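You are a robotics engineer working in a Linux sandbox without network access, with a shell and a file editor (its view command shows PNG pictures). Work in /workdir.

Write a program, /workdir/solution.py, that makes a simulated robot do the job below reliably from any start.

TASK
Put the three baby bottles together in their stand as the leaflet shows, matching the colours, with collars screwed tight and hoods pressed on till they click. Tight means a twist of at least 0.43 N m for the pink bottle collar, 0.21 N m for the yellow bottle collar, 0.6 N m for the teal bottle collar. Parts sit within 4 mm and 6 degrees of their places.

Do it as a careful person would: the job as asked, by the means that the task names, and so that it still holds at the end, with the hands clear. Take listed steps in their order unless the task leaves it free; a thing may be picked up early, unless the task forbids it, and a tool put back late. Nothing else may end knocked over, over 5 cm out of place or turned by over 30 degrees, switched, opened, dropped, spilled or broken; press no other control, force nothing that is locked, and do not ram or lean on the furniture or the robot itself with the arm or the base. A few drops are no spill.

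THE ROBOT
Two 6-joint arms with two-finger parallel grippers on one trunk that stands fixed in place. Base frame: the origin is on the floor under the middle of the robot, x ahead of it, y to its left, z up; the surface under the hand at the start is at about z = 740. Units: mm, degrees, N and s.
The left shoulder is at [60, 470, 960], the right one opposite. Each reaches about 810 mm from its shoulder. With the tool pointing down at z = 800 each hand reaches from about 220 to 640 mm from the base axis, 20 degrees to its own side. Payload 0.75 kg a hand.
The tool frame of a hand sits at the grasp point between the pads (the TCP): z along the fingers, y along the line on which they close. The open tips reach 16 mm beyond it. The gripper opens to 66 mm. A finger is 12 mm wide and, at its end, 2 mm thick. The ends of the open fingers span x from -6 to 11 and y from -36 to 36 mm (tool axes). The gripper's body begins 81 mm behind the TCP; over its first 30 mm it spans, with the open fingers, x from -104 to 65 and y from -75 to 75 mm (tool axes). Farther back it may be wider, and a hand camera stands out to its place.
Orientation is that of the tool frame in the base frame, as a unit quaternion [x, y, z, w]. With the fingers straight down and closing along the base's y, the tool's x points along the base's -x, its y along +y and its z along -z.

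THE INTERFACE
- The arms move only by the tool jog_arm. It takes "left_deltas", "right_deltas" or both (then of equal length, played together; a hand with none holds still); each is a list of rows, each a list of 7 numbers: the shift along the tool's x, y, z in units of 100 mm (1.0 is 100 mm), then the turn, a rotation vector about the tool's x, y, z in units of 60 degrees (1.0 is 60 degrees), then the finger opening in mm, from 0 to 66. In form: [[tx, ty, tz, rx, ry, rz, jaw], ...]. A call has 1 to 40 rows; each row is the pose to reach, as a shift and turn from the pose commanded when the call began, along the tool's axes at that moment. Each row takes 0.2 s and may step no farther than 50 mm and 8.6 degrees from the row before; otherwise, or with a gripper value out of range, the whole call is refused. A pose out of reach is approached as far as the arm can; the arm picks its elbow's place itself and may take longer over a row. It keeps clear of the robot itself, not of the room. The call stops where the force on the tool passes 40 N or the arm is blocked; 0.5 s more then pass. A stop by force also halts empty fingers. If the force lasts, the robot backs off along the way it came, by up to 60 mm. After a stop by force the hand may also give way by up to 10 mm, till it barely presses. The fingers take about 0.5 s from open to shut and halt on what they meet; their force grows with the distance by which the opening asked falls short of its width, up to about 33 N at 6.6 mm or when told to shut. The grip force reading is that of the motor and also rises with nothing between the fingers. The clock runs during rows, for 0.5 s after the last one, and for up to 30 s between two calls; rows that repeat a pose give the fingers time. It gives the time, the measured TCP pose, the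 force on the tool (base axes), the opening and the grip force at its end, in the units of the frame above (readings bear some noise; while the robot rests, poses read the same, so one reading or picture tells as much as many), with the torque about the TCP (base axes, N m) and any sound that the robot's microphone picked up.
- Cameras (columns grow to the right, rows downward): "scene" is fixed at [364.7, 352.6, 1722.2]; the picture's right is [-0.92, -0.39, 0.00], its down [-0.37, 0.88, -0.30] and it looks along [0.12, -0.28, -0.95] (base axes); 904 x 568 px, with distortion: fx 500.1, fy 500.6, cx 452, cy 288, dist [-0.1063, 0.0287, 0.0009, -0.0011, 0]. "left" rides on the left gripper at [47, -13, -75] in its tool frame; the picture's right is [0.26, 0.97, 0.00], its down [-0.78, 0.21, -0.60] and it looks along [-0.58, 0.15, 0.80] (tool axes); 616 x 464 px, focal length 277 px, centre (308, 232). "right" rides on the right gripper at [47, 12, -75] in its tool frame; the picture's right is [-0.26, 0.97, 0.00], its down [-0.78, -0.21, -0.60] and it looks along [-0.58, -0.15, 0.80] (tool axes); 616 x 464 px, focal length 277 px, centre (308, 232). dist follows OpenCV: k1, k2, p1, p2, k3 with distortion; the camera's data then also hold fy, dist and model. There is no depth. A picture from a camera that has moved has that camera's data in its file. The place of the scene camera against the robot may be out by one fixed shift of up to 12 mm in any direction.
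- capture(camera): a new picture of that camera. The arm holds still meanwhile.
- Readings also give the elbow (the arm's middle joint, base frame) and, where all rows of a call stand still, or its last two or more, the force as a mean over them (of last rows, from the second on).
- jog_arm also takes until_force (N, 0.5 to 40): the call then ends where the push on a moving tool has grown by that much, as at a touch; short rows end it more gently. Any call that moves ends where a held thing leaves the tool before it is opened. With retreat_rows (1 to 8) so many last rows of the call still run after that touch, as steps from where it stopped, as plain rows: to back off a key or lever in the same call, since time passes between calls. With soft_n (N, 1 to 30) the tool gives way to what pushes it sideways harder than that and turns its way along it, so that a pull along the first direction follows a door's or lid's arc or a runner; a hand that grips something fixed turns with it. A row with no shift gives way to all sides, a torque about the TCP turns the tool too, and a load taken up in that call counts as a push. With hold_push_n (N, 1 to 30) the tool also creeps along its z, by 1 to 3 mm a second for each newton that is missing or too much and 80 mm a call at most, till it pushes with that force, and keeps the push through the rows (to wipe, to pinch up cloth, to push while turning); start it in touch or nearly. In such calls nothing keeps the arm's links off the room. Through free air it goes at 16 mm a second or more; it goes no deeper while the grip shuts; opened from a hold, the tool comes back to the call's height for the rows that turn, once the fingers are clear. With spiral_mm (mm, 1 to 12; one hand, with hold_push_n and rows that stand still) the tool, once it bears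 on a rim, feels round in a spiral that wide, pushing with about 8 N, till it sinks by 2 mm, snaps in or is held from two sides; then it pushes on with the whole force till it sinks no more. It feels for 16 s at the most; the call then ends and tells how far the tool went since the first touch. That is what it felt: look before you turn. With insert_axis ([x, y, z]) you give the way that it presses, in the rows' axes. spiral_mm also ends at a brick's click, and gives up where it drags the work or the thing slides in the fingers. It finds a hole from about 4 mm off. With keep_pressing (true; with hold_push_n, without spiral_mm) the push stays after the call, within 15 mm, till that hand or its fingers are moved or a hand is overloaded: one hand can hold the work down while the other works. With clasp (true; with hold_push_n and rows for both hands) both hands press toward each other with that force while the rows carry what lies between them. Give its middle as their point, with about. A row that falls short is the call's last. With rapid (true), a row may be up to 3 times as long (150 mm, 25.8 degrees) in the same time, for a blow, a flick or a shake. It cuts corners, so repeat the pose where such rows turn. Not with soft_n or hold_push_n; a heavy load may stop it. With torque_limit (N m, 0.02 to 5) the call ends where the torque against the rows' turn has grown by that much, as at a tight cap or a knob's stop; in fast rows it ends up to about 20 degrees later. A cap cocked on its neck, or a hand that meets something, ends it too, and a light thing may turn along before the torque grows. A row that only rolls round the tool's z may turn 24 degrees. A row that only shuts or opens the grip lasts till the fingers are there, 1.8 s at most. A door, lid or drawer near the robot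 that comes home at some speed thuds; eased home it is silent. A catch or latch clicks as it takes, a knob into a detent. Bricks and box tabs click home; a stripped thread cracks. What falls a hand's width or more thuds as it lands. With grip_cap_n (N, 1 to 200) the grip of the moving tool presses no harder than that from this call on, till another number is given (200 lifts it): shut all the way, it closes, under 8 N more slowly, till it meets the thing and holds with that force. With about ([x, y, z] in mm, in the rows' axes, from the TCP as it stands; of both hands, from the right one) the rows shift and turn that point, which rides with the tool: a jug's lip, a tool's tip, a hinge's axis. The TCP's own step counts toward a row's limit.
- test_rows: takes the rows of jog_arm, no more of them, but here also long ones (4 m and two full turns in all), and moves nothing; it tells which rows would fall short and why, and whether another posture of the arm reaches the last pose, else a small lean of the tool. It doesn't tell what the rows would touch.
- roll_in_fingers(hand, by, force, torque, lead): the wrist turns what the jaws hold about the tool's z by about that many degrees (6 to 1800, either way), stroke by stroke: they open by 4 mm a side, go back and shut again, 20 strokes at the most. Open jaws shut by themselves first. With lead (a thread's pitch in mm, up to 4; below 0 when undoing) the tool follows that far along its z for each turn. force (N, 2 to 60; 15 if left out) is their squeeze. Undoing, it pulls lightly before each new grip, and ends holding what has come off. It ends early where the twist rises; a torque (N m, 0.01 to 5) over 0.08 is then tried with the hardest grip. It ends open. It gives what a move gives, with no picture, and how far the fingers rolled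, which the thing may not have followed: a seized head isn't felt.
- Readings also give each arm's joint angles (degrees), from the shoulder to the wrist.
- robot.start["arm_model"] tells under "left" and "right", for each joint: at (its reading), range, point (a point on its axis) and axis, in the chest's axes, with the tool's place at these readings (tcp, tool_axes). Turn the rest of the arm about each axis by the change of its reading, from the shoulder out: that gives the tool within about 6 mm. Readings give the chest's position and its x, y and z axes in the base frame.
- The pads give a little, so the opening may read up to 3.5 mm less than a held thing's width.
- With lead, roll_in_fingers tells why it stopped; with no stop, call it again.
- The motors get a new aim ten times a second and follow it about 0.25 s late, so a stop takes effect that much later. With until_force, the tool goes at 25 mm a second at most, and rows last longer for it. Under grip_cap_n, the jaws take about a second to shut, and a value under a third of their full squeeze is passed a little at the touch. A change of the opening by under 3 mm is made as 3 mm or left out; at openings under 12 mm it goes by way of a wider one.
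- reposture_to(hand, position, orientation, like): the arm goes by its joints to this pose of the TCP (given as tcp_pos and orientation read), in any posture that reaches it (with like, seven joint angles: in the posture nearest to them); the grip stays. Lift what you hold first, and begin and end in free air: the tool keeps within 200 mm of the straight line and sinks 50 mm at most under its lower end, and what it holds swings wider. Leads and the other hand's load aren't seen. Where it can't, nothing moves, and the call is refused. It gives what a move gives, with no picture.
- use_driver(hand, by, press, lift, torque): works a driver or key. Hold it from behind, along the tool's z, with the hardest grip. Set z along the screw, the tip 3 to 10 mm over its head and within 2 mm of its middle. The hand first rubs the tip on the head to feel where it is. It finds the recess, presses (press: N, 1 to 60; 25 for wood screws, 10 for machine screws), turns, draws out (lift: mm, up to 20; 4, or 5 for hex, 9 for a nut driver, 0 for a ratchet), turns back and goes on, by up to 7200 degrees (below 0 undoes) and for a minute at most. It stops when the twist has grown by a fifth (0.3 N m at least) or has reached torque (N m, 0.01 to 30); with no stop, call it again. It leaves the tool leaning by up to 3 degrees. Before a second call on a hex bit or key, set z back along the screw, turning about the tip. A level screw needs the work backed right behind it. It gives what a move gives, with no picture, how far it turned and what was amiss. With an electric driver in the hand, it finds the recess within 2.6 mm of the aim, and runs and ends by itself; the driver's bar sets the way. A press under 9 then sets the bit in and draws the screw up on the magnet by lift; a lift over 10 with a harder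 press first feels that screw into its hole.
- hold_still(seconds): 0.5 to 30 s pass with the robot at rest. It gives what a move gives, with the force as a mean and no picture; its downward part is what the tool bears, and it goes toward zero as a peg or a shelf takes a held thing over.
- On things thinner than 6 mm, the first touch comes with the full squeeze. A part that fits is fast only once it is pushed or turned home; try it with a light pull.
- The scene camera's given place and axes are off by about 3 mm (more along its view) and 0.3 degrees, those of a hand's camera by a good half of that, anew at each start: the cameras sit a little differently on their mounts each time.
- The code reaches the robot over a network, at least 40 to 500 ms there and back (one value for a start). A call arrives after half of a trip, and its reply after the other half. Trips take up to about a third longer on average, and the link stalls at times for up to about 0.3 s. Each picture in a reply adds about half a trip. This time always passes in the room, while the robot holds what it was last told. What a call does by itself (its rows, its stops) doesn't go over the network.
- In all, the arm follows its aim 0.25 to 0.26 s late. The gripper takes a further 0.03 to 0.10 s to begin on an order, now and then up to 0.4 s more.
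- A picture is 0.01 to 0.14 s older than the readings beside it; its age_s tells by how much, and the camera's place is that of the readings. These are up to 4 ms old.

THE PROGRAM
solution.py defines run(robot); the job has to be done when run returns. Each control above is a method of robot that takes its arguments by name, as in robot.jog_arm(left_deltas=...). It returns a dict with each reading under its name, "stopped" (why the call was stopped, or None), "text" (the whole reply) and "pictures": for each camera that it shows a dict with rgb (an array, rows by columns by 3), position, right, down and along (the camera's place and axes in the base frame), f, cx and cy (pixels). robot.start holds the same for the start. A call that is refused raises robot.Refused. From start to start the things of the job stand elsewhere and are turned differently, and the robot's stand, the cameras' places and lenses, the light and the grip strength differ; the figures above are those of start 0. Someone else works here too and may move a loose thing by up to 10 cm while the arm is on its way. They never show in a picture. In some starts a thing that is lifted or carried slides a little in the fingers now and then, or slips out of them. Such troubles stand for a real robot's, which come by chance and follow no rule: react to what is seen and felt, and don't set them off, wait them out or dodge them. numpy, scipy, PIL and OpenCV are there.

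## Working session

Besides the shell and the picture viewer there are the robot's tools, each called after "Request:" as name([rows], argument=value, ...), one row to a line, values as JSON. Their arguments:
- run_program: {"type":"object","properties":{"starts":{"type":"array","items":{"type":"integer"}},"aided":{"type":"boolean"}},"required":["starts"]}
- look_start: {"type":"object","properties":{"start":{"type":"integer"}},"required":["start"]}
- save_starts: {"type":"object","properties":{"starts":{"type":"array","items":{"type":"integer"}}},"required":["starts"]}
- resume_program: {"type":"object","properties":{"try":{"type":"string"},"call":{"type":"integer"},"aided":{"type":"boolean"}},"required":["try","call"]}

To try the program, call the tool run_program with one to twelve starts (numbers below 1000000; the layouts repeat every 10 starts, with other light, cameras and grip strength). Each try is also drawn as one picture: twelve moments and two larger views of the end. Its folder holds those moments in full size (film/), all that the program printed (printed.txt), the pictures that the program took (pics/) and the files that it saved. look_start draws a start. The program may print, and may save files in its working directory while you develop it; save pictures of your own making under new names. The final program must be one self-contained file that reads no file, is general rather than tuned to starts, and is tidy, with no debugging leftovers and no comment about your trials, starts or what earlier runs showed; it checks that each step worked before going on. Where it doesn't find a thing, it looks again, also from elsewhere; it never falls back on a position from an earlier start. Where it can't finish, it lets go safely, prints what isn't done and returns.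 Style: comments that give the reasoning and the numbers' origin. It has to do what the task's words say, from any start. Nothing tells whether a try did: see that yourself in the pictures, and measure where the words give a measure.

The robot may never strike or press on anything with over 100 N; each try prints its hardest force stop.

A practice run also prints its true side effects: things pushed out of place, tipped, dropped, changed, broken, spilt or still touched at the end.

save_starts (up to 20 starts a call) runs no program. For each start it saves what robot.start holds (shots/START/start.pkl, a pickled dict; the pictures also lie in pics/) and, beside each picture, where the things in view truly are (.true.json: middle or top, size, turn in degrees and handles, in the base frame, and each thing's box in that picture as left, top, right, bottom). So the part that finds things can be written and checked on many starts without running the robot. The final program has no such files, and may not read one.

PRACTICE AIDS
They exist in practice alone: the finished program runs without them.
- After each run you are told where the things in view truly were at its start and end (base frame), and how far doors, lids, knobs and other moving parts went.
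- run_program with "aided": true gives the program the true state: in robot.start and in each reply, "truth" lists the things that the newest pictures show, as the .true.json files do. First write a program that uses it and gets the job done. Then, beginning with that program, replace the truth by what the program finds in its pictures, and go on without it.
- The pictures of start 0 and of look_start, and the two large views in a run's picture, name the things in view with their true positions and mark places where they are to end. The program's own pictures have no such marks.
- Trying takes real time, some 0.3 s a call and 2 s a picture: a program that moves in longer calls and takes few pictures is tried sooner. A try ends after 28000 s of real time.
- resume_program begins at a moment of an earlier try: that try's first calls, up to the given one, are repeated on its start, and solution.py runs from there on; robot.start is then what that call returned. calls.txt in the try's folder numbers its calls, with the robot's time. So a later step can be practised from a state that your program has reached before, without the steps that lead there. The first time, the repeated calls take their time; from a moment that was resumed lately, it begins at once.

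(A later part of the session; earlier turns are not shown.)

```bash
        ends =''','''        start = arm.q
        if abs(goal - start).max() < 1.5 * DEG and abs(arm.jaw - arm.gap) < 3:
            return None
        ends =''')
s=s.replace('''        if abs(arm.q - self.rest(arm)).max() > 8 * DEG:
            self.travel(arm, self.rest(arm))
''','''        self.travel(arm, self.rest(arm))

    def withdraw(self, arm, distance):
        """Draws the hand back along its fingers, as far as its reach lets it."""
        tcp, axes = arm.pose()
        path = arm.line(arm.q, tcp - distance * axes[:, 2] + 5 * UP, axes, 12.)
        self.go(arm, path[np.cumprod(arm.allows(path)) > 0])
''')
s=s.replace('''        tcp = target - (axes @ (arm.camera.at + np.outer(distance + offs[:, 2], unit(np.array([-.25, 0, 1]))))[..., None])[..., 0]
''','''        aimed = arm.camera.at + np.outer(distance + offs[:, 2], about_y(-14 * DEG) @ UP)
        tcp = target - (axes @ aimed[..., None])[..., 0]
''')
open(p,'w').write(s)
E
cat > src/h_find.py <<'E'


# ------------------------------------------------------------------------------------------------------- finding

class Finder(Mover):
    """Looks for things: for all of them at first, and later for one that has been moved or has fallen."""

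    def survey(self):
        """Finds everything and gives each part its seat. The views from the hands also teach each arm its errors."""
        for swing, tilt in ((35, 30), (10, 40), (55, 20)):
            self.discover(self.overview())
            for arm in self.arms:
                side = np.sign(arm.shoulder[1])
                ahead = np.r_[arm.shoulder[:2] + [450, -200 * side], TABLE_Z]       # the middle of this arm's field
                tray = min((tray.point() for tray in self.trays if tray.known and tray.point()[1] * side > 0),
                           key=lambda point: norm(point - ahead), default=ahead)
                stand = self.stand.point() if self.stand.known else ahead * [1, 0, 1]
                for target, off in ((tray, -swing), (tray, swing), (stand, swing / 2)):
                    self.inspect(arm, target + 30 * UP, arm.bearing(target) + side * off * DEG, tilt * DEG, 340)
                    view = self.look(arm.camera)
                    self.discover(view)
                    if self.stand.seen:
                        self.read_labels(view)
                self.park(arm)
            orders = sorted(permutations(range(3)), key=lambda order: -self.labels[order, range(3)].sum())
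            best, second = (self.labels[order, range(3)].sum() for order in orders[:2])
            missing = [thing.name for thing in self.things if thing.sightings < 2 and thing.kind != 'tray']
            missing += ['labels on the stand'] * int(best - second < .5)
            if not missing:
                return self.assign(self.stand.shape.wells[list(orders[0])])
        raise Failed('could not find: ' + ', '.join(missing))

    def assign(self, wells):
        """The seats: a teat's flange lies on the neck, a collar on the thread's start, a hood on the collar's step."""
        for colour, well in zip(COLOURS, wells):
            bottle, collar = self.bottles[colour], self.collars[colour]
            for part, base, seat in ((bottle, self.stand, well + WELL_FLOOR * UP), (self.teats[colour], bottle, 111 * UP),
                                     (collar, bottle, 113 * UP), (self.hoods[colour], collar, 14 * UP)):
                part.base, part.seat = base, seat

    def overview(self):
        for arm in self.arms:
            self.park(arm)
        return self.look(self.overhead)

    def watch(self, arm):
        """Has the idle hand's camera look on from its own side."""
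        at, axes = self.stand.pose()
        yaw = self.across(axes) + (np.pi if arm is self.left else 0)
        self.inspect(arm, at + 140 * UP, yaw + wrap(arm.bearing(at) - yaw) / 2, 45 * DEG, 340, 900)

    @staticmethod
    def across(axes):
        """The heading across the stand, away from the right arm."""
        return heading(axes[:, 1] * np.sign(axes[1, 1]))

    def places(self, thing, last):
        """Where to look for a lost thing: where it was, where its paint shows from above, and then all over."""
        yield last
        yield np.r_[last[:2], TABLE_Z]
        spots = [spot for spot, _ in self.spots(self.overview(), thing, thing.part)]
        yield from sorted(spots, key=lambda spot: norm(spot - last))[:4]
        field = np.transpose(mesh((330, 600), (-390, -130, 130, 390), [TABLE_Z]))
        yield from field[np.argsort(norm(field - last))]

    def guesses(self, view, thing, last):
        """Rough poses of a lost thing: as it was, standing, fallen, or askew on its seat."""
        yield last
        for at, axes in self.standing(view, thing):
            yield at, axes @ about_z(np.pi * (axes[:, 0] @ last[1][:, 0] < 0))     # the stand's ends stay as they were
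        if thing.part:
            yaws = np.arange(0, 360, 30) * DEG
            for spot, _ in self.spots(view, thing, fallen=True)[:3]:
                for tilt in thing.FALLEN[thing.kind]:
                    yield from (self.resting(thing, spot, yaw, tilt * DEG) for yaw in yaws[:12 if tilt < 180 else 1])
            if thing.base is self.stand or thing.base.seated:
                yield from ((thing.goal() + height * UP, np.eye(3)) for height in (0, 8))
                mouth = thing.goal() + (22 if thing.kind == 'bottle' else 6) * UP
                yield from ((mouth, about_z(yaw) @ about_y(20 * DEG)) for yaw in yaws[::2])

    def confirm(self, arm, thing, place, last):
        """The pose near a place that pictures from two sides bear out best, or None."""
        self.inspect(arm, place, arm.bearing(place) - 30 * DEG, 20 * DEG, 290)
        view = self.look(arm.camera)
        fits = [fit for fit in self.matches(view, thing, self.guesses(view, thing, last), (8, 8, 2), (3, 3, 10))
                if norm((fit.pose[0] - place)[:2]) < 200]
        fits.sort(key=lambda fit: -fit.quality)
        if not fits:
            return None
        place = fits[0].pose[0]
        self.inspect(arm, place, arm.bearing(place) + 40 * DEG, 25 * DEG, 250)
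        view = self.look(arm.camera)
        pairs = [(first.quality + second.quality, second) for first in fits[:8]
                 for second in self.matches(view, thing, [first.pose], 2, 3)]
        return max(pairs, key=lambda pair: pair[0])[1].pose if pairs else None

    def find(self, thing):
        last = thing.pose()
        thing.put(None, *last, 0, 0).known = False
        for place in self.places(thing, thing.middle()):
            arm = min(self.arms, key=lambda arm: norm(place - arm.shoulder))
            self.park(self.other(arm))
            pose = self.confirm(arm, thing, place, last) if norm(place - arm.shoulder) < 880 else None
            if pose:
                thing.known = True
                if not thing.part:
                    thing.put(None, *self.resting(thing, pose[0], heading(pose[1][:, 0])), (4, 4, .2), (.05, .05, 2))
                elif thing.fits(*pose):
                    thing.put(thing.base, thing.seat, np.eye(3), (1, 1, 2), (2, 2, 0))
                else:
                    thing.put(None, *pose, 3, 3)
                return self.look(arm.camera)
        raise Failed(f'the {thing.name} cannot be found', thing)
E
git mv 2>/dev/null; mv src/h_job.py tmp/h_job_old.py; python3 - <<'E'
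old=open('/workdir/tmp/h_job_old.py').read()
a=old.index("    def holding(self"); b=old.index("    def watch(self")
st=old[a:b]
i=st.index("    def normal(self"); k=st.index("    def workable(")
st=st[:i]+st[k:]
st=st.replace("self.normal(","self.across(")
st=st.replace("> 675 - spare:      # for collars, at a tilt of 32 degrees","> 700 - spare:      # for collars, at a tilt of 40 degrees")
st=st.replace("ignore = (self.stand, self.left, *self.left.fingers, *self.collars.values(), *self.bottles.values(), *self.teats)",
"ignore = [self.left, *self.left.fingers] + [thing for thing in self.things if thing.kind not in ('tray', 'hood')]")
st=st.replace("np.mgrid[-20:61:20, -40:101:20, -30:21:10]","np.mgrid[-20:61:10, -40:101:20, -30:21:10]")
st=st.replace('''            if not stand.seen or norm(now - at) > 8:
                continue
''','''            if not stand.seen or norm(now - at) > 8:
                raise Failed('the stand is not where it was', stand)
''')
st=st.replace('''        for _ in range(4):
            if self.workable(*stand.pose()):
                return
''','')
i=st.index("            at, axes = stand.pose()\n            end =")
body=st[i:st.index("        raise Failed('the stand could not be brought")]
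st=st[:i]+''.join(l[4:] if l.strip() else l for l in body.splitlines(True))
open('/workdir/src/i_stand.py','w').write('''

# ----------------------------------------------------------------------------------------------------- the stand

class Setter(Finder):
    """Screwing takes both hands, so the stand has to be where both reach all of its wells."""

'''+st)
E
cat > src/j_parts.py <<'E'


# --------------------------------------------------------------------------------------------- taking and putting

class Handling(NamedTuple):
    """How a kind of part is taken and put in its seat."""
    depth: float                    # the point between the pads, this far beyond the TCP, goes on the part's axis ...
    height: float                   # ... this far above its base ...
    width: float                    # ... where it is so wide
    jaw: float                      # opening on the way to it
    force: float                    # squeeze in N; the rubber teat and the thin hood get little
    gaps: tuple                     # least and most opening of a sound hold
    slants: tuple                   # degrees between the fingers and its axis, the best first; more gives more reach
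    hover: float                    # heights above its seat: where it is clear of what it goes on, ...
    poise: float                    # ... where it is some 5 mm short of touching, ...
    home: float                     # ... and below which it is in, so that it may be let go

    @property
    def pad(self):
        return np.array([3.5, 0, self.depth])


HANDLING = dict(bottle=Handling(0, 80, 54, 66, 30, (48, 56), (20, 30, 40, 50), 55, 34, 12),
                teat=Handling(10, 20, 25.2, 48, 10, (10, 34), (20, 30, 10, 40), 30, 12, 3),
                collar=Handling(10, 9.5, 47.4, 64, 15, (42, 49), (32, 25, 40, 18), 52, 14, 3),
                hood=Handling(4, 24, 45.2, 64, 8, (38, 48), (32, 25, 40, 18), 44, 13, 8.5))


class Fitter(Setter):
    # Further slants for a part that has fallen over; below zero the hand has its camera on the other side.
    STEEP = (50, -30, -45, 60, -60, 75)
    CROSSWISE = (90, 110, -110, -130, 140, -145, 150)       # these can only turn it and lay it down again

    def grips(self, arm, thing, slant):
        """The best tool axes for taking a part at this slant and their cost, or None and inf."""
        how, own = HANDLING[thing.kind], thing.pose()[1]
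        level = heading(own[2]) if abs(own[2, 2]) < .99 else 0      # from this side the pads are level with each other
        axes = own @ pointing(level + np.arange(0, 360, 15) * DEG, slant * DEG)
        axes = axes[(abs(axes[:, 2, 1]) < .2) & (axes[:, 2, 2] < -.4)]
        if not len(axes):
            return None, np.inf
        back = -axes[:, None, :, 2] * np.linspace(self.back_off(thing), 0, 4)[:, None]
        way = np.concatenate([back, np.tile(np.outer([15, 35], UP), (len(axes), 1, 1))], axis=1)
        i, cost = self.choose(arm, thing.point(how.height) - axes @ how.pad, axes, self.twist(arm, thing.point(), axes),
                              way, how.jaw, [thing], .5, 8.)
        return None if i is None else axes[i], cost

    @staticmethod
    def twist(arm, point, axes):
        """A cost for fingers that do not close square to the arm."""
        return 2 * abs(wrap(heading(axes[..., 1]) - np.pi / 2 - arm.bearing(point)))

    @staticmethod
    def back_off(thing):
        """From this far back the open fingers are well clear of a part, and the camera sees all of it."""
        return thing.shape.height - HANDLING[thing.kind].height + 45

    def placing(self, arm, thing, slant, grip):
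        """The best tool axes for seating a part whose base is at `grip` in the tool's frame, and their cost."""
        how, goal = HANDLING[thing.kind], thing.goal()
        axes = pointing(arm.bearing(goal) + np.arange(0, 360, 15) * DEG, slant)
        i, cost = self.choose(arm, goal - axes @ grip, axes, self.twist(arm, goal, axes),
                              np.outer([0, 15, how.hover], UP), how.jaw, self.unhindered(arm, thing), 2., 12.)
        return None if i is None else axes[i], cost

    def unhindered(self, arm, thing):
        """What a plan need not keep clear of: the part itself, and the other arm, which will make way."""
        return [thing, self.other(arm), *self.other(arm).fingers]

    def plan_grip(self, arm, thing):
        """Tool axes for taking a part, such that it can then go straight to its seat, and their cost."""
        how, best, best_cost = HANDLING[thing.kind], None, np.inf
        for rank, slant in enumerate(how.slants + self.STEEP):
            rank *= 2 if rank >= len(how.slants) else 1
            if rank >= best_cost:
                break
            axes, cost = self.grips(arm, thing, slant)
            if rank + cost < best_cost:
                grip = how.pad - how.height * pointing(0, slant * DEG)[2]
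                cost += rank + self.placing(arm, thing, slant * DEG, grip)[1]
                if cost < best_cost:
                    best, best_cost = axes, cost
        return best, best_cost

    def take(self, arm, thing, axes):
        how = HANDLING[thing.kind]
        target = lambda: thing.point(how.height) - axes @ how.pad
        planned, arm.jaw = target(), how.jaw
        self.travel(arm, arm.inverse(planned - self.back_off(thing) * axes[:, 2], axes))
        for short, within in ((20, np.inf), (0, 2.)):
            self.look(arm.camera)
            if thing.missed or short and not thing.seen or norm(target() - planned) > 8:
                raise Failed(f'the {thing.name} is not where it was', thing)
            self.shift(arm, target() - short * axes[:, 2], axes, 8., within)
        arm.grip(0, how.force)
        if not how.gaps[0] < arm.gap < how.gaps[1]:
            raise Failed(f'the fingers missed the {thing.name}', thing)
        # The pads centre the part and square it up between them.
        tcp, axes = arm.pose()
        at, lean = (thing.point() - tcp) @ axes, thing.pose()[1][:, 2] @ axes
        arm.held = thing.put(arm, at * [1, 0, 1], about_y(np.arctan2(lean[0], lean[2])), (1.5, .5, 1.5), (1, 2, 1),
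                             how.pad)
        width = how.width if arm.gap < how.width else 2 * thing.shape.half[0]    # a teat may be caught by its flange
        thing.shape.squash[1] = min((arm.gap + 1.3) / width, 1)                 # the pads give by 1.3 mm
        self.shift(arm, tcp + 35 * UP, step=8.)

    def release(self, arm):
        thing = arm.held
        arm.grip(HANDLING[thing.kind].jaw)
        thing.put(None, *thing.pose(), 3, 3)
        thing.shape.squash[1], arm.held = 1, None

    @staticmethod
    def slant(thing):
        """The angle between a held part's axis and the fingers."""
        return np.arctan2(-thing.axes[0, 2], -thing.axes[2, 2])

    @staticmethod
    def line_up(arm, point, axes):
        """The tool's pose, near these axes, that has the held part upright with its base at a point."""
        lean = np.cross(axes @ arm.held.axes[:, 2], UP)
        axes = turn(lean) @ axes if norm(lean) > .7 * DEG else axes     # less is not worth stirring the wrist for
        return point - axes @ arm.held.at, axes

    def centre(self, arm, point):
        """Brings the held part's base to a point from above, again and again till the scatter leaves it right there."""
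        for tries in range(15):
            tcp, axes = self.line_up(arm, point, arm.pose()[1])
            above = arm.line(arm.q, tcp + 5 * UP, axes, 6.)
            self.go(arm, np.vstack([above, arm.line(above[-1], tcp, axes, 3.)]))
            if norm((arm.held.point() - point)[:2]) < .5 + .04 * tries:
                break

    def jostled(self, colour, lean):
        """After a touch, the bottle may be anywhere within its play in the well, and the teat within its own."""
        for part, play in ((self.bottles[colour], .7), (self.teats[colour], 1.)):
            if part.seated:
                part.put(part.base, part.seat, np.eye(3), (play, play, .3), (lean, lean, 0))

    def put(self, arm):
        """Puts the held part in its seat, which leaves it about a millimetre of play."""
        thing = arm.held
        how, teat = HANDLING[thing.kind], self.teats[thing.colour]

        def look():
            self.look(arm.camera, self.other(arm).camera)
            if not thing.seen or not how.gaps[0] < arm.gap < how.gaps[1]:
                raise Failed(f'the {thing.name} is not in the fingers as it was')

        axes, _ = self.placing(arm, thing, self.slant(thing), thing.at)
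        if axes is None:
            raise Failed(f'the seat of the {thing.name} cannot be reached')
        self.travel(arm, arm.inverse(*self.line_up(arm, thing.goal() + how.hover * UP, axes)))
        thing.loosen((1, .2, 1), (.3, 2, .3), how.pad)
        look()
        if not thing.base.seen:
            raise Failed(f'the {thing.base.name} is not where it was', thing.base if self.stand.seen else self.stand)
        # A collar has to pass the teat's flange and then the neck, so it is aimed at various points between the two.
        for share in (.5, .5, .1, .9, .5, .1, .9, .5):
            flange = lambda: (teat.point(9) - teat.goal()) * [1, 1, 0] * (thing.kind == 'collar')
            point = lambda: thing.goal() + how.poise * UP + share * flange()
            for _ in range(3):
                self.centre(arm, point())
                look()
                if norm((thing.point() - point())[:2]) < .8:
                    break
            arm.sink(how.poise, 3)
            thing.loosen((.7, .1, .7), (.2, 2, .2), how.pad)
            self.jostled(thing.colour, 1.5)
            look()
            self.jostled(thing.colour, .3)
            if (thing.point() - thing.goal())[2] < how.home and thing.pose()[1][2, 2] > np.cos(6 * DEG):
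                break
        else:
            raise Failed(f'the {thing.name} does not go in')
        self.release(arm)
        thing.put(thing.base, thing.seat, np.eye(3), (1, 1, 2), (2, 2, 0))
        self.withdraw(arm, self.back_off(thing))
        self.look(arm.camera, self.other(arm).camera)
        if not thing.seen or not thing.fits(*thing.pose()):
            raise Failed(f'the {thing.name} is not seated', thing)

    def set_down(self, arm):
        """Lays the held part on a free spot: upright if the grip allows, else on its side and across the arm's way."""
        thing = arm.held
        how, slant = HANDLING[thing.kind], self.slant(thing)
        x, y, yaw = mesh(np.arange(270, 600, 40), np.arange(-520, 521, 40), np.arange(0, 360, 30) * DEG)
        spots = np.c_[x, y, np.full(len(x), TABLE_Z)]
        ignore = (TABLE, thing, arm, *arm.fingers)
        free = self.room(spots[:, None] + ring(thing.shape.radius + 15, 6, 8), ignore) > 20
        spots, yaw = spots[free], yaw[free]
        for tilt in (0, np.sign(slant) * thing.FALLEN[thing.kind][0] * DEG):
            axes = pointing(yaw, slant - tilt)
            low = ((thing.at + thing.shape.corners @ thing.axes.T) @ axes[0, 2]).min()
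            tcp = spots - axes @ (thing.at + thing.axes @ thing.shape.middle) * [1, 1, 0] - low * UP
            # At 450 mm from the shoulder the hand can lean to either side.
            cost = abs(norm((spots - arm.shoulder)[:, :2]) - 450) / 40 + norm(tcp - arm.pose()[0]) / 200
            cost += 4 * abs(np.cos(yaw - arm.bearing(spots))) if tilt else self.twist(arm, spots, axes)
            i = self.choose(arm, tcp, axes, cost, np.outer([0, 40], UP), how.jaw)[0] if axes[0, 2, 2] < -.45 else None
            if i is not None:
                self.travel(arm, arm.inverse(tcp[i] + 40 * UP, axes[i]))
                self.shift(arm, tcp[i] + 10 * UP, axes[i], 8.)
                arm.sink(20, 2)
                self.release(arm)
                return self.withdraw(arm, self.back_off(thing))
        raise Failed(f'there is no place to set the {thing.name} down')

    def fit_part(self, arm, parts):
        """Seats the handiest of these parts. The other arm steps in where it must; failing both, a part is turned."""
        for arm in (arm, self.other(arm)):
            axes, _, thing = min(((*self.plan_grip(arm, thing), thing) for thing in parts), key=lambda plan: plan[1])
            if axes is not None:
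                self.watch(self.other(arm))
                self.take(arm, thing, axes)
                return self.put(arm)
        plans = [(cost + abs(slant) / 20, arm, thing, axes) for arm in self.arms for thing in parts
                 for slant in (0, *HANDLING[thing.kind].slants, *self.STEEP, *self.CROSSWISE)
                 for axes, cost in [self.grips(arm, thing, slant)]]
        _, arm, thing, axes = min(plans, key=lambda plan: plan[0])
        if axes is None:
            raise Failed(f'the {thing.name} cannot be reached', thing)
        self.park(self.other(arm))
        self.take(arm, thing, axes)
        self.set_down(arm)
        return self.find(thing)
E
sed -i 's/way, how.jaw, \[thing\], .5, 8.)/way, how.jaw, self.unhindered(arm, thing), .5, 8.)/' src/j_parts.py
sed -i 's/^from itertools import islice, permutations/from itertools import islice, permutations\nfrom typing import NamedTuple/' src/a_head.py
cat > src/k_job.py <<'E'


# -------------------------------------------------------------------------------------------------------- the job

class Job(Fitter):
    TIGHT = dict(pink=.43, yellow=.21, teal=.6)     # N m, from the task
    THREAD = 6.                     # a collar goes down by this much, in about two turns
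    SETBACKS = 16                   # how many failed steps are made good before it gives up

    def __init__(self, robot):
        super().__init__(robot)
        self.twists, self.clicked = {}, set()       # by colour

    def hold(self, bottle):
        """The right hand takes a bottle from the side, just above the stand. Gives the pose to draw back to."""
        arm = self.right
        start = self.holding(bottle.point(-WELL_FLOOR), self.across(self.stand.pose()[1]), [])
        if not start:
            raise Failed(f'the {bottle.name} cannot be held')
        arm.jaw = 66.
        self.travel(arm, arm.inverse(*start))
        self.look(arm.camera, self.left.camera)
        if not bottle.seen:
            raise Failed(f'the {bottle.name} is not where it was', bottle if self.stand.seen else self.stand)
        self.shift(arm, bottle.point(57) - 3 * start[1][:, 2], start[1], 8., within=1.5)
        arm.grip(0)
        if not 48 < arm.gap < 56:
            raise Failed(f'the fingers missed the {bottle.name}', bottle)
        return start

    def stroke(self, goal):
        """Turns the gripped collar through the wrist's range, or till the twist reaches the goal. Gives its peak."""
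        arm, peak, wary, stale = self.left, 0., 0, 0
        while arm.read[5] < 148 * DEG and peak < goal and stale < 20:
            if wary:
                # A seated collar gains some 0.13 N m a degree, so the last of the way goes in small steps.
                stopped = arm.roll(1.5 * DEG, 1.5 * DEG)
                wary = 10 if arm.torque[2] > .15 else wary - 1
                stale = stale + 1 if .15 < arm.torque[2] < peak else 0      # no gain: one of the grips slips
            else:
                stopped = arm.roll(min(152 * DEG - arm.read[5], 190 * DEG), 5 * DEG, torque_limit=.12)
                wary = 10 if stopped else 0
            peak = max(peak, arm.torque[2])
            if stopped == 'out of reach':
                break
        return peak

    def tighten(self, colour):
        arm, bottle, collar = self.left, self.bottles[colour], self.collars[colour]
        axes = pointing(arm.bearing(collar.point()) + 130 * DEG, 0)     # the wrist wound back for a long stroke
        arm.jaw = 62.
        if self.right.pose()[1][2, 2] < -.5:
            self.park(self.right)
        self.travel(arm, arm.inverse(collar.point(66), axes))
        start = self.hold(bottle)
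        # The wrist's own friction adds about 0.05 N m to the reading; the rest of the margins is for safety.
        enough, goal, peak = self.TIGHT[colour] + .1, self.TIGHT[colour] + .22, 0.
        for _ in range(8):
            self.stand.loosen((1, 1, 0), (0, 0, .3))
            self.jostled(colour, 1.)
            self.look(arm.camera)
            if collar.missed:
                raise Failed(f'the {collar.name} is not on its bottle', collar)
            self.shift(arm, collar.point(17), pointing(heading(arm.pose()[1][:, 1]) - np.pi / 2, 0), 8., within=1.8)
            arm.grip(0)
            if not 42 < arm.gap < 49:
                raise Failed(f'the fingers missed the {collar.name}', collar)
            peak = self.stroke(goal)
            arm.grip(62)
            collar.loosen((.3, .3, 1.5), .5)
            if peak >= enough:
                break
            arm.roll(-130 * DEG - arm.read[5], 20 * DEG)
        self.shift(arm, collar.point(70))
        self.right.grip(66)
        self.shift(self.right, *start)
        self.stand.loosen((1.5, 1.5, 0), (0, 0, .5))
        self.jostled(colour, .3)
        self.look(self.right.camera, arm.camera)
        # A cocked collar resists too, but stays high.
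        if peak < enough or not collar.seen or collar.at[2] > collar.seat[2] - self.THREAD / 2:
            raise Failed(f'the {collar.name} does not come tight')
        collar.seat, self.twists[colour] = collar.seat - self.THREAD * UP, peak

    def press(self, colour):
        """Presses a hood home with the fingertips, a few newtons more at a time, till the microphone hears it."""
        arm, hood = self.left, self.hoods[colour]
        axes = pointing(arm.bearing(hood.point()), 8 * DEG)
        over = lambda height: hood.point(hood.shape.height + height) - axes @ Finger.TIP
        self.watch(self.right)
        arm.jaw = 12.
        self.travel(arm, arm.inverse(over(25), axes))
        self.look(arm.camera, self.right.camera)
        if not hood.seen or not hood.fits(*hood.pose()):
            raise Failed(f'the {hood.name} is not on its collar', hood)
        self.shift(arm, over(6), axes, 6., within=1.5)
        arm.heard = ''
        self.go(arm, arm.line(arm.q, over(-3), axes, 3.), free=False)
        # Each joint is aimed off by what a push straight down would bend it, so that the tips do not skid.
        aim, start, push = arm.aim, over(0), np.zeros(3)
        while 'snap' not in arm.heard and arm.force[2] < 36 and push[2] > -60:
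            push += np.r_[.5 * (start - arm.pose()[0])[:2], -3]
            if arm.command(np.array([aim + push @ arm.jacobian(arm.q)[:3] / arm.STIFFNESS] * 2)):
                break
        if 'snap' in arm.heard:
            self.clicked.add(colour)
        arm.command(np.linspace(arm.aim, aim, 6)[1:])
        self.shift(arm, over(30), axes)
        self.jostled(colour, .3)
        if colour not in self.clicked:
            raise Failed(f'the {hood.name} did not click', hood)

    def check(self):
        """A last look from both sides; the teats were seen before the hoods covered them."""
        for arm in self.arms:
            self.watch(arm)
        self.look(self.left.camera, self.right.camera)
        for thing in self.things:
            if thing.part and thing.kind != 'teat' and not (thing.seen and thing.fits(*thing.pose())):
                raise Failed(f'the {thing.name} is not in its place', thing)

    def step(self):
        """Does the first thing in the leaflet's order that is still to do. Gives False once there is none."""
        loose = lambda parts: [part for part in parts.values() if not part.seated]
        if self.bottles['pink'].base is None:
            self.survey()
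        elif len(loose(self.bottles)) == 3 and not self.workable(*self.stand.pose()):
            self.bring_stand()
        elif parts := loose(self.bottles) or loose(self.teats):
            self.fit_part(self.left, parts)
        elif parts := loose(self.collars):
            self.fit_part(self.right, parts)
        elif colours := [colour for colour in COLOURS if colour not in self.twists]:
            self.tighten(colours[0])
        elif parts := loose(self.hoods):
            self.fit_part(self.right, parts)
        elif colours := [colour for colour in COLOURS if colour not in self.clicked]:
            self.press(colours[0])
        else:
            self.check()
            return False
        return True

    def free_hands(self, lost):
        """Leaves both hands empty, open and drawn back. What they held is added to `lost`."""
        for arm in self.arms:
            thing = arm.held
            if thing:
                lost.append(thing)
                if arm.gap > 5:         # empty fingers have shut by now
                    self.go(arm, arm.sweep(arm.q, self.raised(arm, arm.q, 40), .3))
                    self.set_down(arm)
                else:
                    self.release(arm)
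                    thing.known = False
            elif arm.jaw == 0:
                arm.grip(min(arm.gap + 22, 66))
            if self.clearance(arm, arm.q[None])[0] < 15:
                self.withdraw(arm, 65)

    def undone(self):
        parts = [f'{thing.colour} {thing.kind} not seated' for thing in self.things if thing.part and not thing.seated]
        return (parts + [f'{colour} collar not tight' for colour in COLOURS if colour not in self.twists]
                + [f'{colour} hood not clicked' for colour in COLOURS if colour not in self.clicked])

    def run(self):
        lost, done = [], False
        for setbacks in range(self.SETBACKS):
            try:
                if setbacks:
                    self.free_hands(lost)
                while lost:
                    self.find(lost[-1])
                    lost = [thing for thing in lost if thing is not lost[-1]]
                while self.step():
                    pass
                done = True
                break
            except (Failed, self.robot.Refused) as trouble:
                print('Setback:', trouble)
                suspect = getattr(trouble, 'suspect', None)
                if suspect and lost.count(suspect) > 1:     # two whole searches have been in vain
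                    break
                lost += [suspect] if suspect else []
        try:
            self.free_hands(lost)
            for arm in self.arms:
                self.park(arm)
        except (Failed, self.robot.Refused) as trouble:
            print('The hands are not clear:', trouble)
        if done:
            print('Done. Twists read:', ', '.join(f'{colour} {twist:.2f} N m' for colour, twist in self.twists.items()))
        else:
            print('Not done:', ', '.join(self.undone() or ['the last check']))


def run(robot):
    Job(robot).run()
E
python3 - <<'E'
p='/workdir/src/b_shapes.py'; s=open(p).read()
s=s.replace("    ROOT = np.vstack([BLADE[4:]","    TIP = BLADE[:2].mean(0)\n    ROOT = np.vstack([BLADE[4:]")
open(p,'w').write(s)
p='/workdir/dev/trace.py'; s=open(p).read()
s=s.replace("'watch', 'recover', 'find', 'check', 'let_go', 'set_upright')","'free_hands', 'find', 'check', 'set_down')")
s=s.replace("if th in FOCUS or th.parent in s.arms or norm(e) > 5:","if th in FOCUS or th.parent in s.arms or norm(e) > 12 and th.kind != 'tray':")
s=s.replace("o or '', r or '',","{k: v for k, v in o.items() if k != 'insert_axis'} or '', r or '',")
open(p,'w').write(s)
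p='/workdir/dev/dry.py'; s=open(p).read()
s=s.replace("        for t in s.things: t.seen=True; t.missed=False\n","        for t in s.things: t.seen=True; t.missed=False; t.sightings=5\n    def discover(s,v): pass\n    def read_labels(s,v): pass\n")
s=s.replace("def roll(ang,step,a=a,**o): a.read","def sink(d,f,a=a): a.read=a.inverse(a.pose()[0]-d*UP,a.pose()[1])\n        a.sink=sink\n        def roll(ang,step,a=a,**o): min(j.collars.values(),key=lambda c:norm(c.point()-a.pose()[0])).at[2]=107; a.read")
open(p,'w').write(s)
E
sh dev/build.sh; cat dev/off.py | head -30; sh dev/dry10.sh 2>&1 | cut -c1-200 | head -40
```

```text
import pickle,sys,glob,time,cv2,numpy as np
np.set_printoptions(suppress=True,precision=1,linewidth=220)
def source(files='abcdef'): return ''.join(open(f).read() for f in sorted(glob.glob('/workdir/src/*.py')) if f.split('/')[-1][0] in files)
open('/workdir/tmp/m.py','w').write(source('abcdefgh')) ; sys.path.insert(0,'/workdir/tmp')
import m; from m import *
class Fake:
    def __init__(s,start): s.start=start
    def capture(s,camera): return s.next
def decode(r):
    r=dict(r); r['pictures']={k:{**v,'rgb':cv2.imdecode(v['rgb'],1)} for k,v in r['pictures'].items()}; return r
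def truth_of(th,tr):
    c=[t for t in tr if (th.name.split()[-1]==t['name'].split()[-1]) and (th.paint not in COLOURS or th.paint in t['name'])]
    return min(c,key=lambda t:norm(np.array(t['centre'])-th.point())) if c else None
def draw(view,fits,sc=1):
    im=cv2.resize(np.clip(view.rgb,0,255).astype(np.uint8),None,fx=sc,fy=sc,interpolation=cv2.INTER_CUBIC)
    for th,f in fits.items():
        if not f: continue
        at,ax=th.pose(); u=view.project(at+f.points@ax.T); e=abs(np.sum((f.pixels-u)*f.normals,1))
        for p,ok in zip(u,(e<1.2)&(f.sure>.3)): cv2.circle(im,tuple((((p+.5)*sc-.5)*8).astype(int)),8,(0,255,0) if ok else (255,0,0),-1,shift=3)
        cv2.putText(im,f'{f.quality:.2f}',tuple((u.mean(0)*sc).astype(int)),0,.4,(0,0,255),1)
    return im
def short(th): return ''.join(w[0] for w in th.name.split()) if ' ' in th.name else th.name[:2]
def replay(path,show=False,keep=None,hook=None):
    st,calls=pickle.load(open(path,'rb')); rb=Fake(st); w=World(rb); tr={}; n=0; ims=[]
    for name,kw,r in calls:
        if name!='capture':
            for a in w.arms: a.note(r)
            continue
        rb.next=decode(r); cam={'scene':w.overhead,'left':w.left.camera,'right':w.right.camera}[kw['camera']]
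        for t in r['truth']: tr[t['name'],round(t['centre'][0]/30),round(t['centre'][1]/30)]=t
Traceback (most recent call last):
  File "/workdir/dev/dry.py", line 5, in <module>
    class Dry(Job):
              ^^^
NameError: name 'Job' is not defined
Traceback (most recent call last):
  File "/workdir/dev/dry.py", line 5, in <module>
    class Dry(Job):
              ^^^
NameError: name 'Job' is not defined
```

```bash
cd /workdir && wc -l src/*.py dev/*.py dev/*.sh && cat dev/build.sh && cat src/a_head.py src/b_shapes.py
```

```text
    77 src/a_head.py
   209 src/b_shapes.py
    69 src/c_belief.py
   235 src/d_arm.py
   254 src/e_vision.py
   204 src/f_world.py
   132 src/g_moves.py
   113 src/h_find.py
    90 src/i_stand.py
   225 src/j_parts.py
   198 src/k_job.py
   143 dev/b_arm_old.py
    29 dev/base0.py
    36 dev/base1.py
    80 dev/base2.py
    91 dev/base3.py
    42 dev/bundle.py
    51 dev/col1.py
    38 dev/dry.py
    25 dev/e1.py
    13 dev/e10.py
    19 dev/e2.py
    18 dev/e3.py
    19 dev/e4.py
    17 dev/e5.py
    40 dev/e6.py
    13 dev/e7.py
    14 dev/e8.py
    21 dev/e9.py
    13 dev/events.py
    18 dev/fing.py
    50 dev/fingfit.py
    22 dev/harness.py
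    30 dev/kin.py
    35 dev/lag.py
    33 dev/layouts.py
    14 dev/mont.py
    22 dev/moves.py
    49 dev/off.py
     9 dev/q1.py
    17 dev/q2.py
    58 dev/replay.py
    17 dev/s1.py
    10 dev/tr.py
    60 dev/trace.py
   137 dev/vis0.py
    28 dev/weak.py
    26 dev/x1.py
     2 dev/all10.sh
     1 dev/build.sh
     1 dev/dry10.sh
     2 dev/lg.sh
  3169 total
cd /workdir; if [ "$1" = final ]; then cat src/*.py > solution.py; else cat src/*.py dev/harness.py dev/trace.py > solution.py; fi; python3 -m py_compile solution.py
"""Assembles three baby bottles in their stand.

Lengths are in mm and in the base frame; angles are in radians unless a name or a comment says degrees.
"""
from itertools import islice, permutations
from typing import NamedTuple

import cv2
import numpy as np
from scipy.spatial import ConvexHull
from scipy.spatial.transform import Rotation

DEG = np.pi / 180
UP = np.array([0., 0., 1.])


class Failed(Exception):
    """A step did not work. The text says why; `suspect` is a thing that may not be where it is believed to be."""

    def __init__(self, text, suspect=None):
        super().__init__(text)
        self.suspect = suspect


def norm(v):
    return np.linalg.norm(v, axis=-1)


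def unit(v):
    return v / (norm(v)[..., None] + 1e-12)


def turn(vector):
    return Rotation.from_rotvec(vector).as_matrix()


def turn_vector(matrix):
    return Rotation.from_matrix(matrix).as_rotvec()


def about(axis, angle):
    i, j = (axis + 1) % 3, (axis + 2) % 3
    matrix = np.zeros(np.shape(angle) + (3, 3))
    matrix[..., axis, axis] = 1
    matrix[..., i, i] = matrix[..., j, j] = np.cos(angle)
    matrix[..., j, i], matrix[..., i, j] = np.sin(angle), -np.sin(angle)
    return matrix


def about_y(angle):
    return about(1, angle)


def about_z(angle):
    return about(2, angle)


def pointing(yaw, tilt):
    """Tool axes with the fingers down, then swung by tilt toward the heading yaw; they close across that heading."""
    return about_z(yaw) @ about_y(np.pi - np.asarray(tilt))


def heading(v):
    return np.arctan2(v[..., 1], v[..., 0])


def wrap(angle):
    return (angle + np.pi) % (2 * np.pi) - np.pi


def mesh(*values):
    """All combinations of the values, as one flat array for each."""
    return [grid.ravel() for grid in np.meshgrid(*values, indexing='ij')]


def skew(v):
    return np.cross(np.eye(3), v)


# -------------------------------------------------------------------------------------------------------- shapes
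# Sizes are measured from pictures of the parts and of the hand.

TABLE_Z = 740.
TRAY_FLOOR = 5.
STAND_SIZE = np.array([270., 84., 36.])
WELL_PITCH, WELL_RADIUS, WELL_FLOOR = 88., 28., 6.
COLOURS = ('pink', 'yellow', 'teal')

# Each material's look as logarithms of brightness, red/green and blue/green, all against the table top.
PAINTS = dict(table=(0, 0, 0), pink=(-.25, .45, .21), yellow=(-.4, .18, -.9), teal=(-.6, -.6, 0),
              amber=(-.25, .17, -.53), wood=(.02, .1, -.25), tray=(-.8, -.08, .13), glass=(-.2, -.04, .045),
              black=(-1.7, .07, -.09))
PAINTS |= {f'dark {name}': np.add(PAINTS[name], (-.8, 0, 0)) for name in COLOURS + ('wood',)}
PAINT = {name: i for i, name in enumerate(PAINTS)}
LOOKS = np.array(list(PAINTS.values()))
BEHIND = -1                         # stands for the paint of whatever lies behind an edge


def ring(radius, height, count=24):
    angle = np.arange(count) * 2 * np.pi / count
    return np.c_[radius * np.cos(angle), radius * np.sin(angle), np.full(count, height)]


def box(xs, ys, zs):
    return np.array([(x, y, z) for x in xs for y in ys for z in zs], float)


def circle_edge(radius, height):
    points = ring(radius, height, 48)
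    return points, np.cross(UP, points) * 2 * np.pi / 48


def straight_edge(a, b, step=5.):
    a, b = np.array(a, float), np.array(b, float)
    count = int(norm(b - a) / step) + 1
    return a + (np.arange(count)[:, None] + .5) / count * (b - a), np.tile((b - a) / count, (count, 1))


class Shape:
    """A union of convex solids, each given as (corners, paint). Holes are painted on: (middle, radius, paint, rim's).

    `edges(eye)` yields the lines that a camera at `eye` can see, as (points, steps along the line, paint inside,
    paint outside, which points count). The inside is on the left of the steps.
    """
    vagueness = .25                 # how far the real thing may differ from this model

    def __init__(self, solids, holes=()):
        self.holes, self.squash = holes, np.ones(3)     # a soft thing is seen scaled by this while it is gripped
        solids = solids + [(np.vstack([ring(radius, -.1), ring(radius, .1)]) + middle, paint)
                           for middle, radius, paint, _ in holes]
        planes = [np.unique(ConvexHull(corners).equations.round(4), axis=0) for corners, _ in solids]
        self.solids, self.paints = solids, np.array([PAINT[paint] for _, paint in solids])
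        self.firsts = np.cumsum([0] + [len(p) for p in planes[:-1]])
        self.normals, self.offsets = np.vstack(planes)[:, :3], np.vstack(planes)[:, 3]
        self.corners = np.vstack([corners for corners, _ in solids])
        self.middle, self.half = (self.corners.min(0) + self.corners.max(0)) / 2, np.ptp(self.corners, axis=0) / 2
        self.radius = norm(self.corners - self.middle).max()

    def skin(self, step):
        """Points all over the surface, about a step apart."""
        points = [self.corners]
        for corners, _ in self.solids:
            for a, b, c in corners[ConvexHull(corners).simplices]:
                t = np.linspace(0, 1, int(2 * max(norm(b - a), norm(c - a)) / step) + 2)
                points += [a + u * (b - a) + t[t <= 1.001 - u, None] * (c - a) for u in t]
        points = np.vstack(points)
        return points[np.unique((points / step).round(), axis=0, return_index=True)[1]]

    def edges(self, eye):
        for middle, radius, paint, rim in self.holes:
            points, steps = circle_edge(radius, 0)
            yield points + middle, -steps if middle[2] else steps, rim, paint, True

    def distance(self, points):
        """Never more than the true distance; the bounding box cuts off the reach of sharp corners."""
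        planes = np.maximum.reduceat(points @ self.normals.T + self.offsets, self.firsts, axis=-1).min(-1)
        return np.maximum(planes, (abs(points - self.middle) - self.half).max(-1))

    def hit(self, eye, rays):
        """How far each ray goes till it enters the shape, and the paint there."""
        normals = self.normals / self.squash
        slope = rays @ normals.T + 1e-9
        depth = -(normals @ eye + self.offsets) / slope
        enter = np.maximum.reduceat(np.where(slope < 0, depth, 0), self.firsts, axis=1)
        leave = np.minimum.reduceat(np.where(slope > 0, depth, np.inf), self.firsts, axis=1)
        depth = np.where((enter > 0) & (enter < leave), enter, np.inf)
        return depth.min(1), self.paints[depth.argmin(1)]


class Turned(Shape):
    """A body of revolution, from (radius, height) points; each stretch has the paint last named."""

    def __init__(self, *profile, holes=()):
        self.profile, self.skins = [], []
        for item in profile:
            if isinstance(item, str):
                paint = item
            else:
                self.profile.append(item)
                self.skins.append(paint)
        self.stretches = list(zip(self.profile, self.profile[1:], self.skins[1:]))
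        self.height = self.profile[-1][1]
        super().__init__([(np.vstack([ring(*a), ring(*b)]), paint) for a, b, paint in self.stretches if b[1] > a[1]],
                         holes)

    def edges(self, eye):
        yield from super().edges(eye)
        around, away, last = unit(ring(1, 0, 48)), norm(eye[:2]) + 1e-6, None
        for (r0, z0), (r1, z1), paint in self.stretches:
            rise, taper = z1 - z0, r0 - r1
            front = rise * (around @ eye - r0) + taper * (eye[2] - z0) > 0
            if last:
                points, steps = circle_edge(r0, z0)
                yield points, steps, paint, None, front & ~last[0]
                yield points, -steps, last[1], None, last[0] & ~front
                yield points, steps, paint, last[1], front & last[0] & (paint != last[1])
            last = front, paint
            cosine = (r0 - taper * (eye[2] - z0) / rise) / away if rise > 2 else 1
            for side in (1, -1) if abs(cosine) < 1 else ():
                out = about_z(heading(eye) + side * np.arccos(cosine))[:, 0]
                points, steps = straight_edge(r0 * out + z0 * UP, r1 * out + z1 * UP, 3.)
                yield points, side * steps, paint, None, True


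class Stand(Shape):
    def __init__(self):
        x, y, z = STAND_SIZE / [2, 2, 1]
        self.outline = np.array([(x, y, 0), (-x, y, 0), (-x, -y, 0), (x, -y, 0)])
        self.wells = np.outer([-1, 0, 1], [WELL_PITCH, 0, 0])
        super().__init__([(box((-x, x), (-y, y), (z - .1, z)), 'wood'), (box((-x, x), (-y, y), (0, z - .1)), 'dark wood')],
                         [(well + z * UP, WELL_RADIUS, 'dark wood', 'wood') for well in self.wells])

    def edges(self, eye):
        yield from super().edges(eye)
        top = STAND_SIZE[2] * UP
        for a, b in zip(self.outline, np.roll(self.outline, -1, axis=0)):
            front = np.cross(b - a, UP) @ (eye - a) > 0
            yield *straight_edge(a + top, b + top), 'wood', 'dark wood' if front else None, True
            yield *straight_edge(a, b), 'dark wood', None, front


class Tray(Shape):
    vagueness = 1.
    HALF, RIM, CORNER = np.array([85., 130., 0.]), 12.4, 20.4

    def __init__(self):
        bends = ring(self.CORNER, 0, 12)
        self.outline = np.vstack([np.roll(bends, -3 * i, axis=0)[:4] + (self.HALF - self.CORNER) * [x, y, 0]
                                  for i, (x, y) in enumerate(((1, 1), (-1, 1), (-1, -1), (1, -1)))])
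        slab = lambda corners, top: (np.vstack([corners, corners + top * UP]), 'tray')
        sides = [np.roll(self.outline, -4 * i - 2, axis=0)[:4] for i in range(4)]
        super().__init__([slab(self.outline, TRAY_FLOOR)] + [slab(side, self.RIM) for side in sides])

    def edges(self, eye):
        """Only the rim's far sides: the near ones merge with their shadows."""
        rim = self.outline + self.RIM * UP
        for a, b in zip(rim, np.roll(rim, -1, axis=0)):
            yield *straight_edge(a, b, 8.), 'tray', None, unit(np.cross(b - a, UP)) @ unit(eye - a) < .15


class Finger(Shape):
    """In tool axes, with the pad's face at y = 0; `side` is the sign of y on which the finger lies."""
    vagueness = .15
    BLADE = np.array([(8.4, 0, 15.6), (-1, -.1, 16.95), (8.33, 2.51, 15.64), (-1, 2.5, 16.9),
                      (21, 4, -43), (-22.24, 5.65, -43), (20.62, 26.43, -43), (-22, 26.4, -43)])
    TIP = BLADE[:2].mean(0)
    ROOT = np.vstack([BLADE[4:], box((-26, 29), (5, 32), (-51, -72))])

    def __init__(self, side):
        self.side = side
        super().__init__([(corners * [1, side, 1], 'black') for corners in (self.BLADE, self.ROOT)])

    def edges(self, eye):
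        """The two long edges that stand out as the hand's own camera sees them."""
        corners = self.BLADE * [1, self.side, 1]
        for a, b in ((6, 2), (1, 5)):
            points, steps = straight_edge(corners[a], corners[b], 3.)
            yield points, self.side * steps, 'black', None, (points[:, 2] > -18) & (points[:, 2] < 14)


def part_shape(kind, colour):
    hole = lambda height, radius: (height * UP, radius, f'dark {colour}', colour)
    return {'bottle': lambda: Turned('glass', (0, 0), (27, 0), (27, 69.2), colour, (27, 84.1), 'glass', (27, 87),
                                     (17.5, 106), (17.5, 118), (0, 118)),
            'teat': lambda: Turned('amber', (0, 0), (12.6, 0), (12.6, 7.3), (17.5, 7.3), (17.5, 10.3), (12.6, 10.3),
                                   (12.6, 19.2), (5.3, 30.1), (5.3, 39.5), (3.2, 43), (0, 43)),
            'collar': lambda: Turned(colour, (0, 0), (23.7, 0), (23.7, 13.1), (20.2, 13.1), (20.2, 19), (19.2, 20),
                                     (0, 20), holes=[hole(20, 13.4), hole(0, 19.5)]),
            'hood': lambda: Turned(colour, (0, 0), (23.2, 0), (22.4, 31.6), (20.9, 37.8), (12.2, 43), (0, 43),
                                   holes=[hole(0, 21)]),
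            }[kind]()


# The gripper's body in tool axes: slide rail, spare camera block, wrist, and the camera on its own side.
def palm_shape(side):
    return Shape([(corners, 'black') for corners in (
        box((-28, 32), (-76, 76), (-120, -72)), box((-111, -25), (-22, 22), (-130, -81)),
        box((-30, 30), (-32, 32), (-230, -120)), box((25, 66), (-2 * side, 28 * side), (-97, -70)))])


def link_shape(length):
    return Shape([(np.vstack([ring(45, -35, 8), ring(45, length + 35, 8)]), 'black')])


TABLE = Shape([(box((175, 1000), (-900, 900), (TABLE_Z - 50, TABLE_Z)), 'table')])
PLATFORM = Shape([(box((-300, 175), (-700, 700), (600, 833)), 'black')])       # what the arms stand on
```

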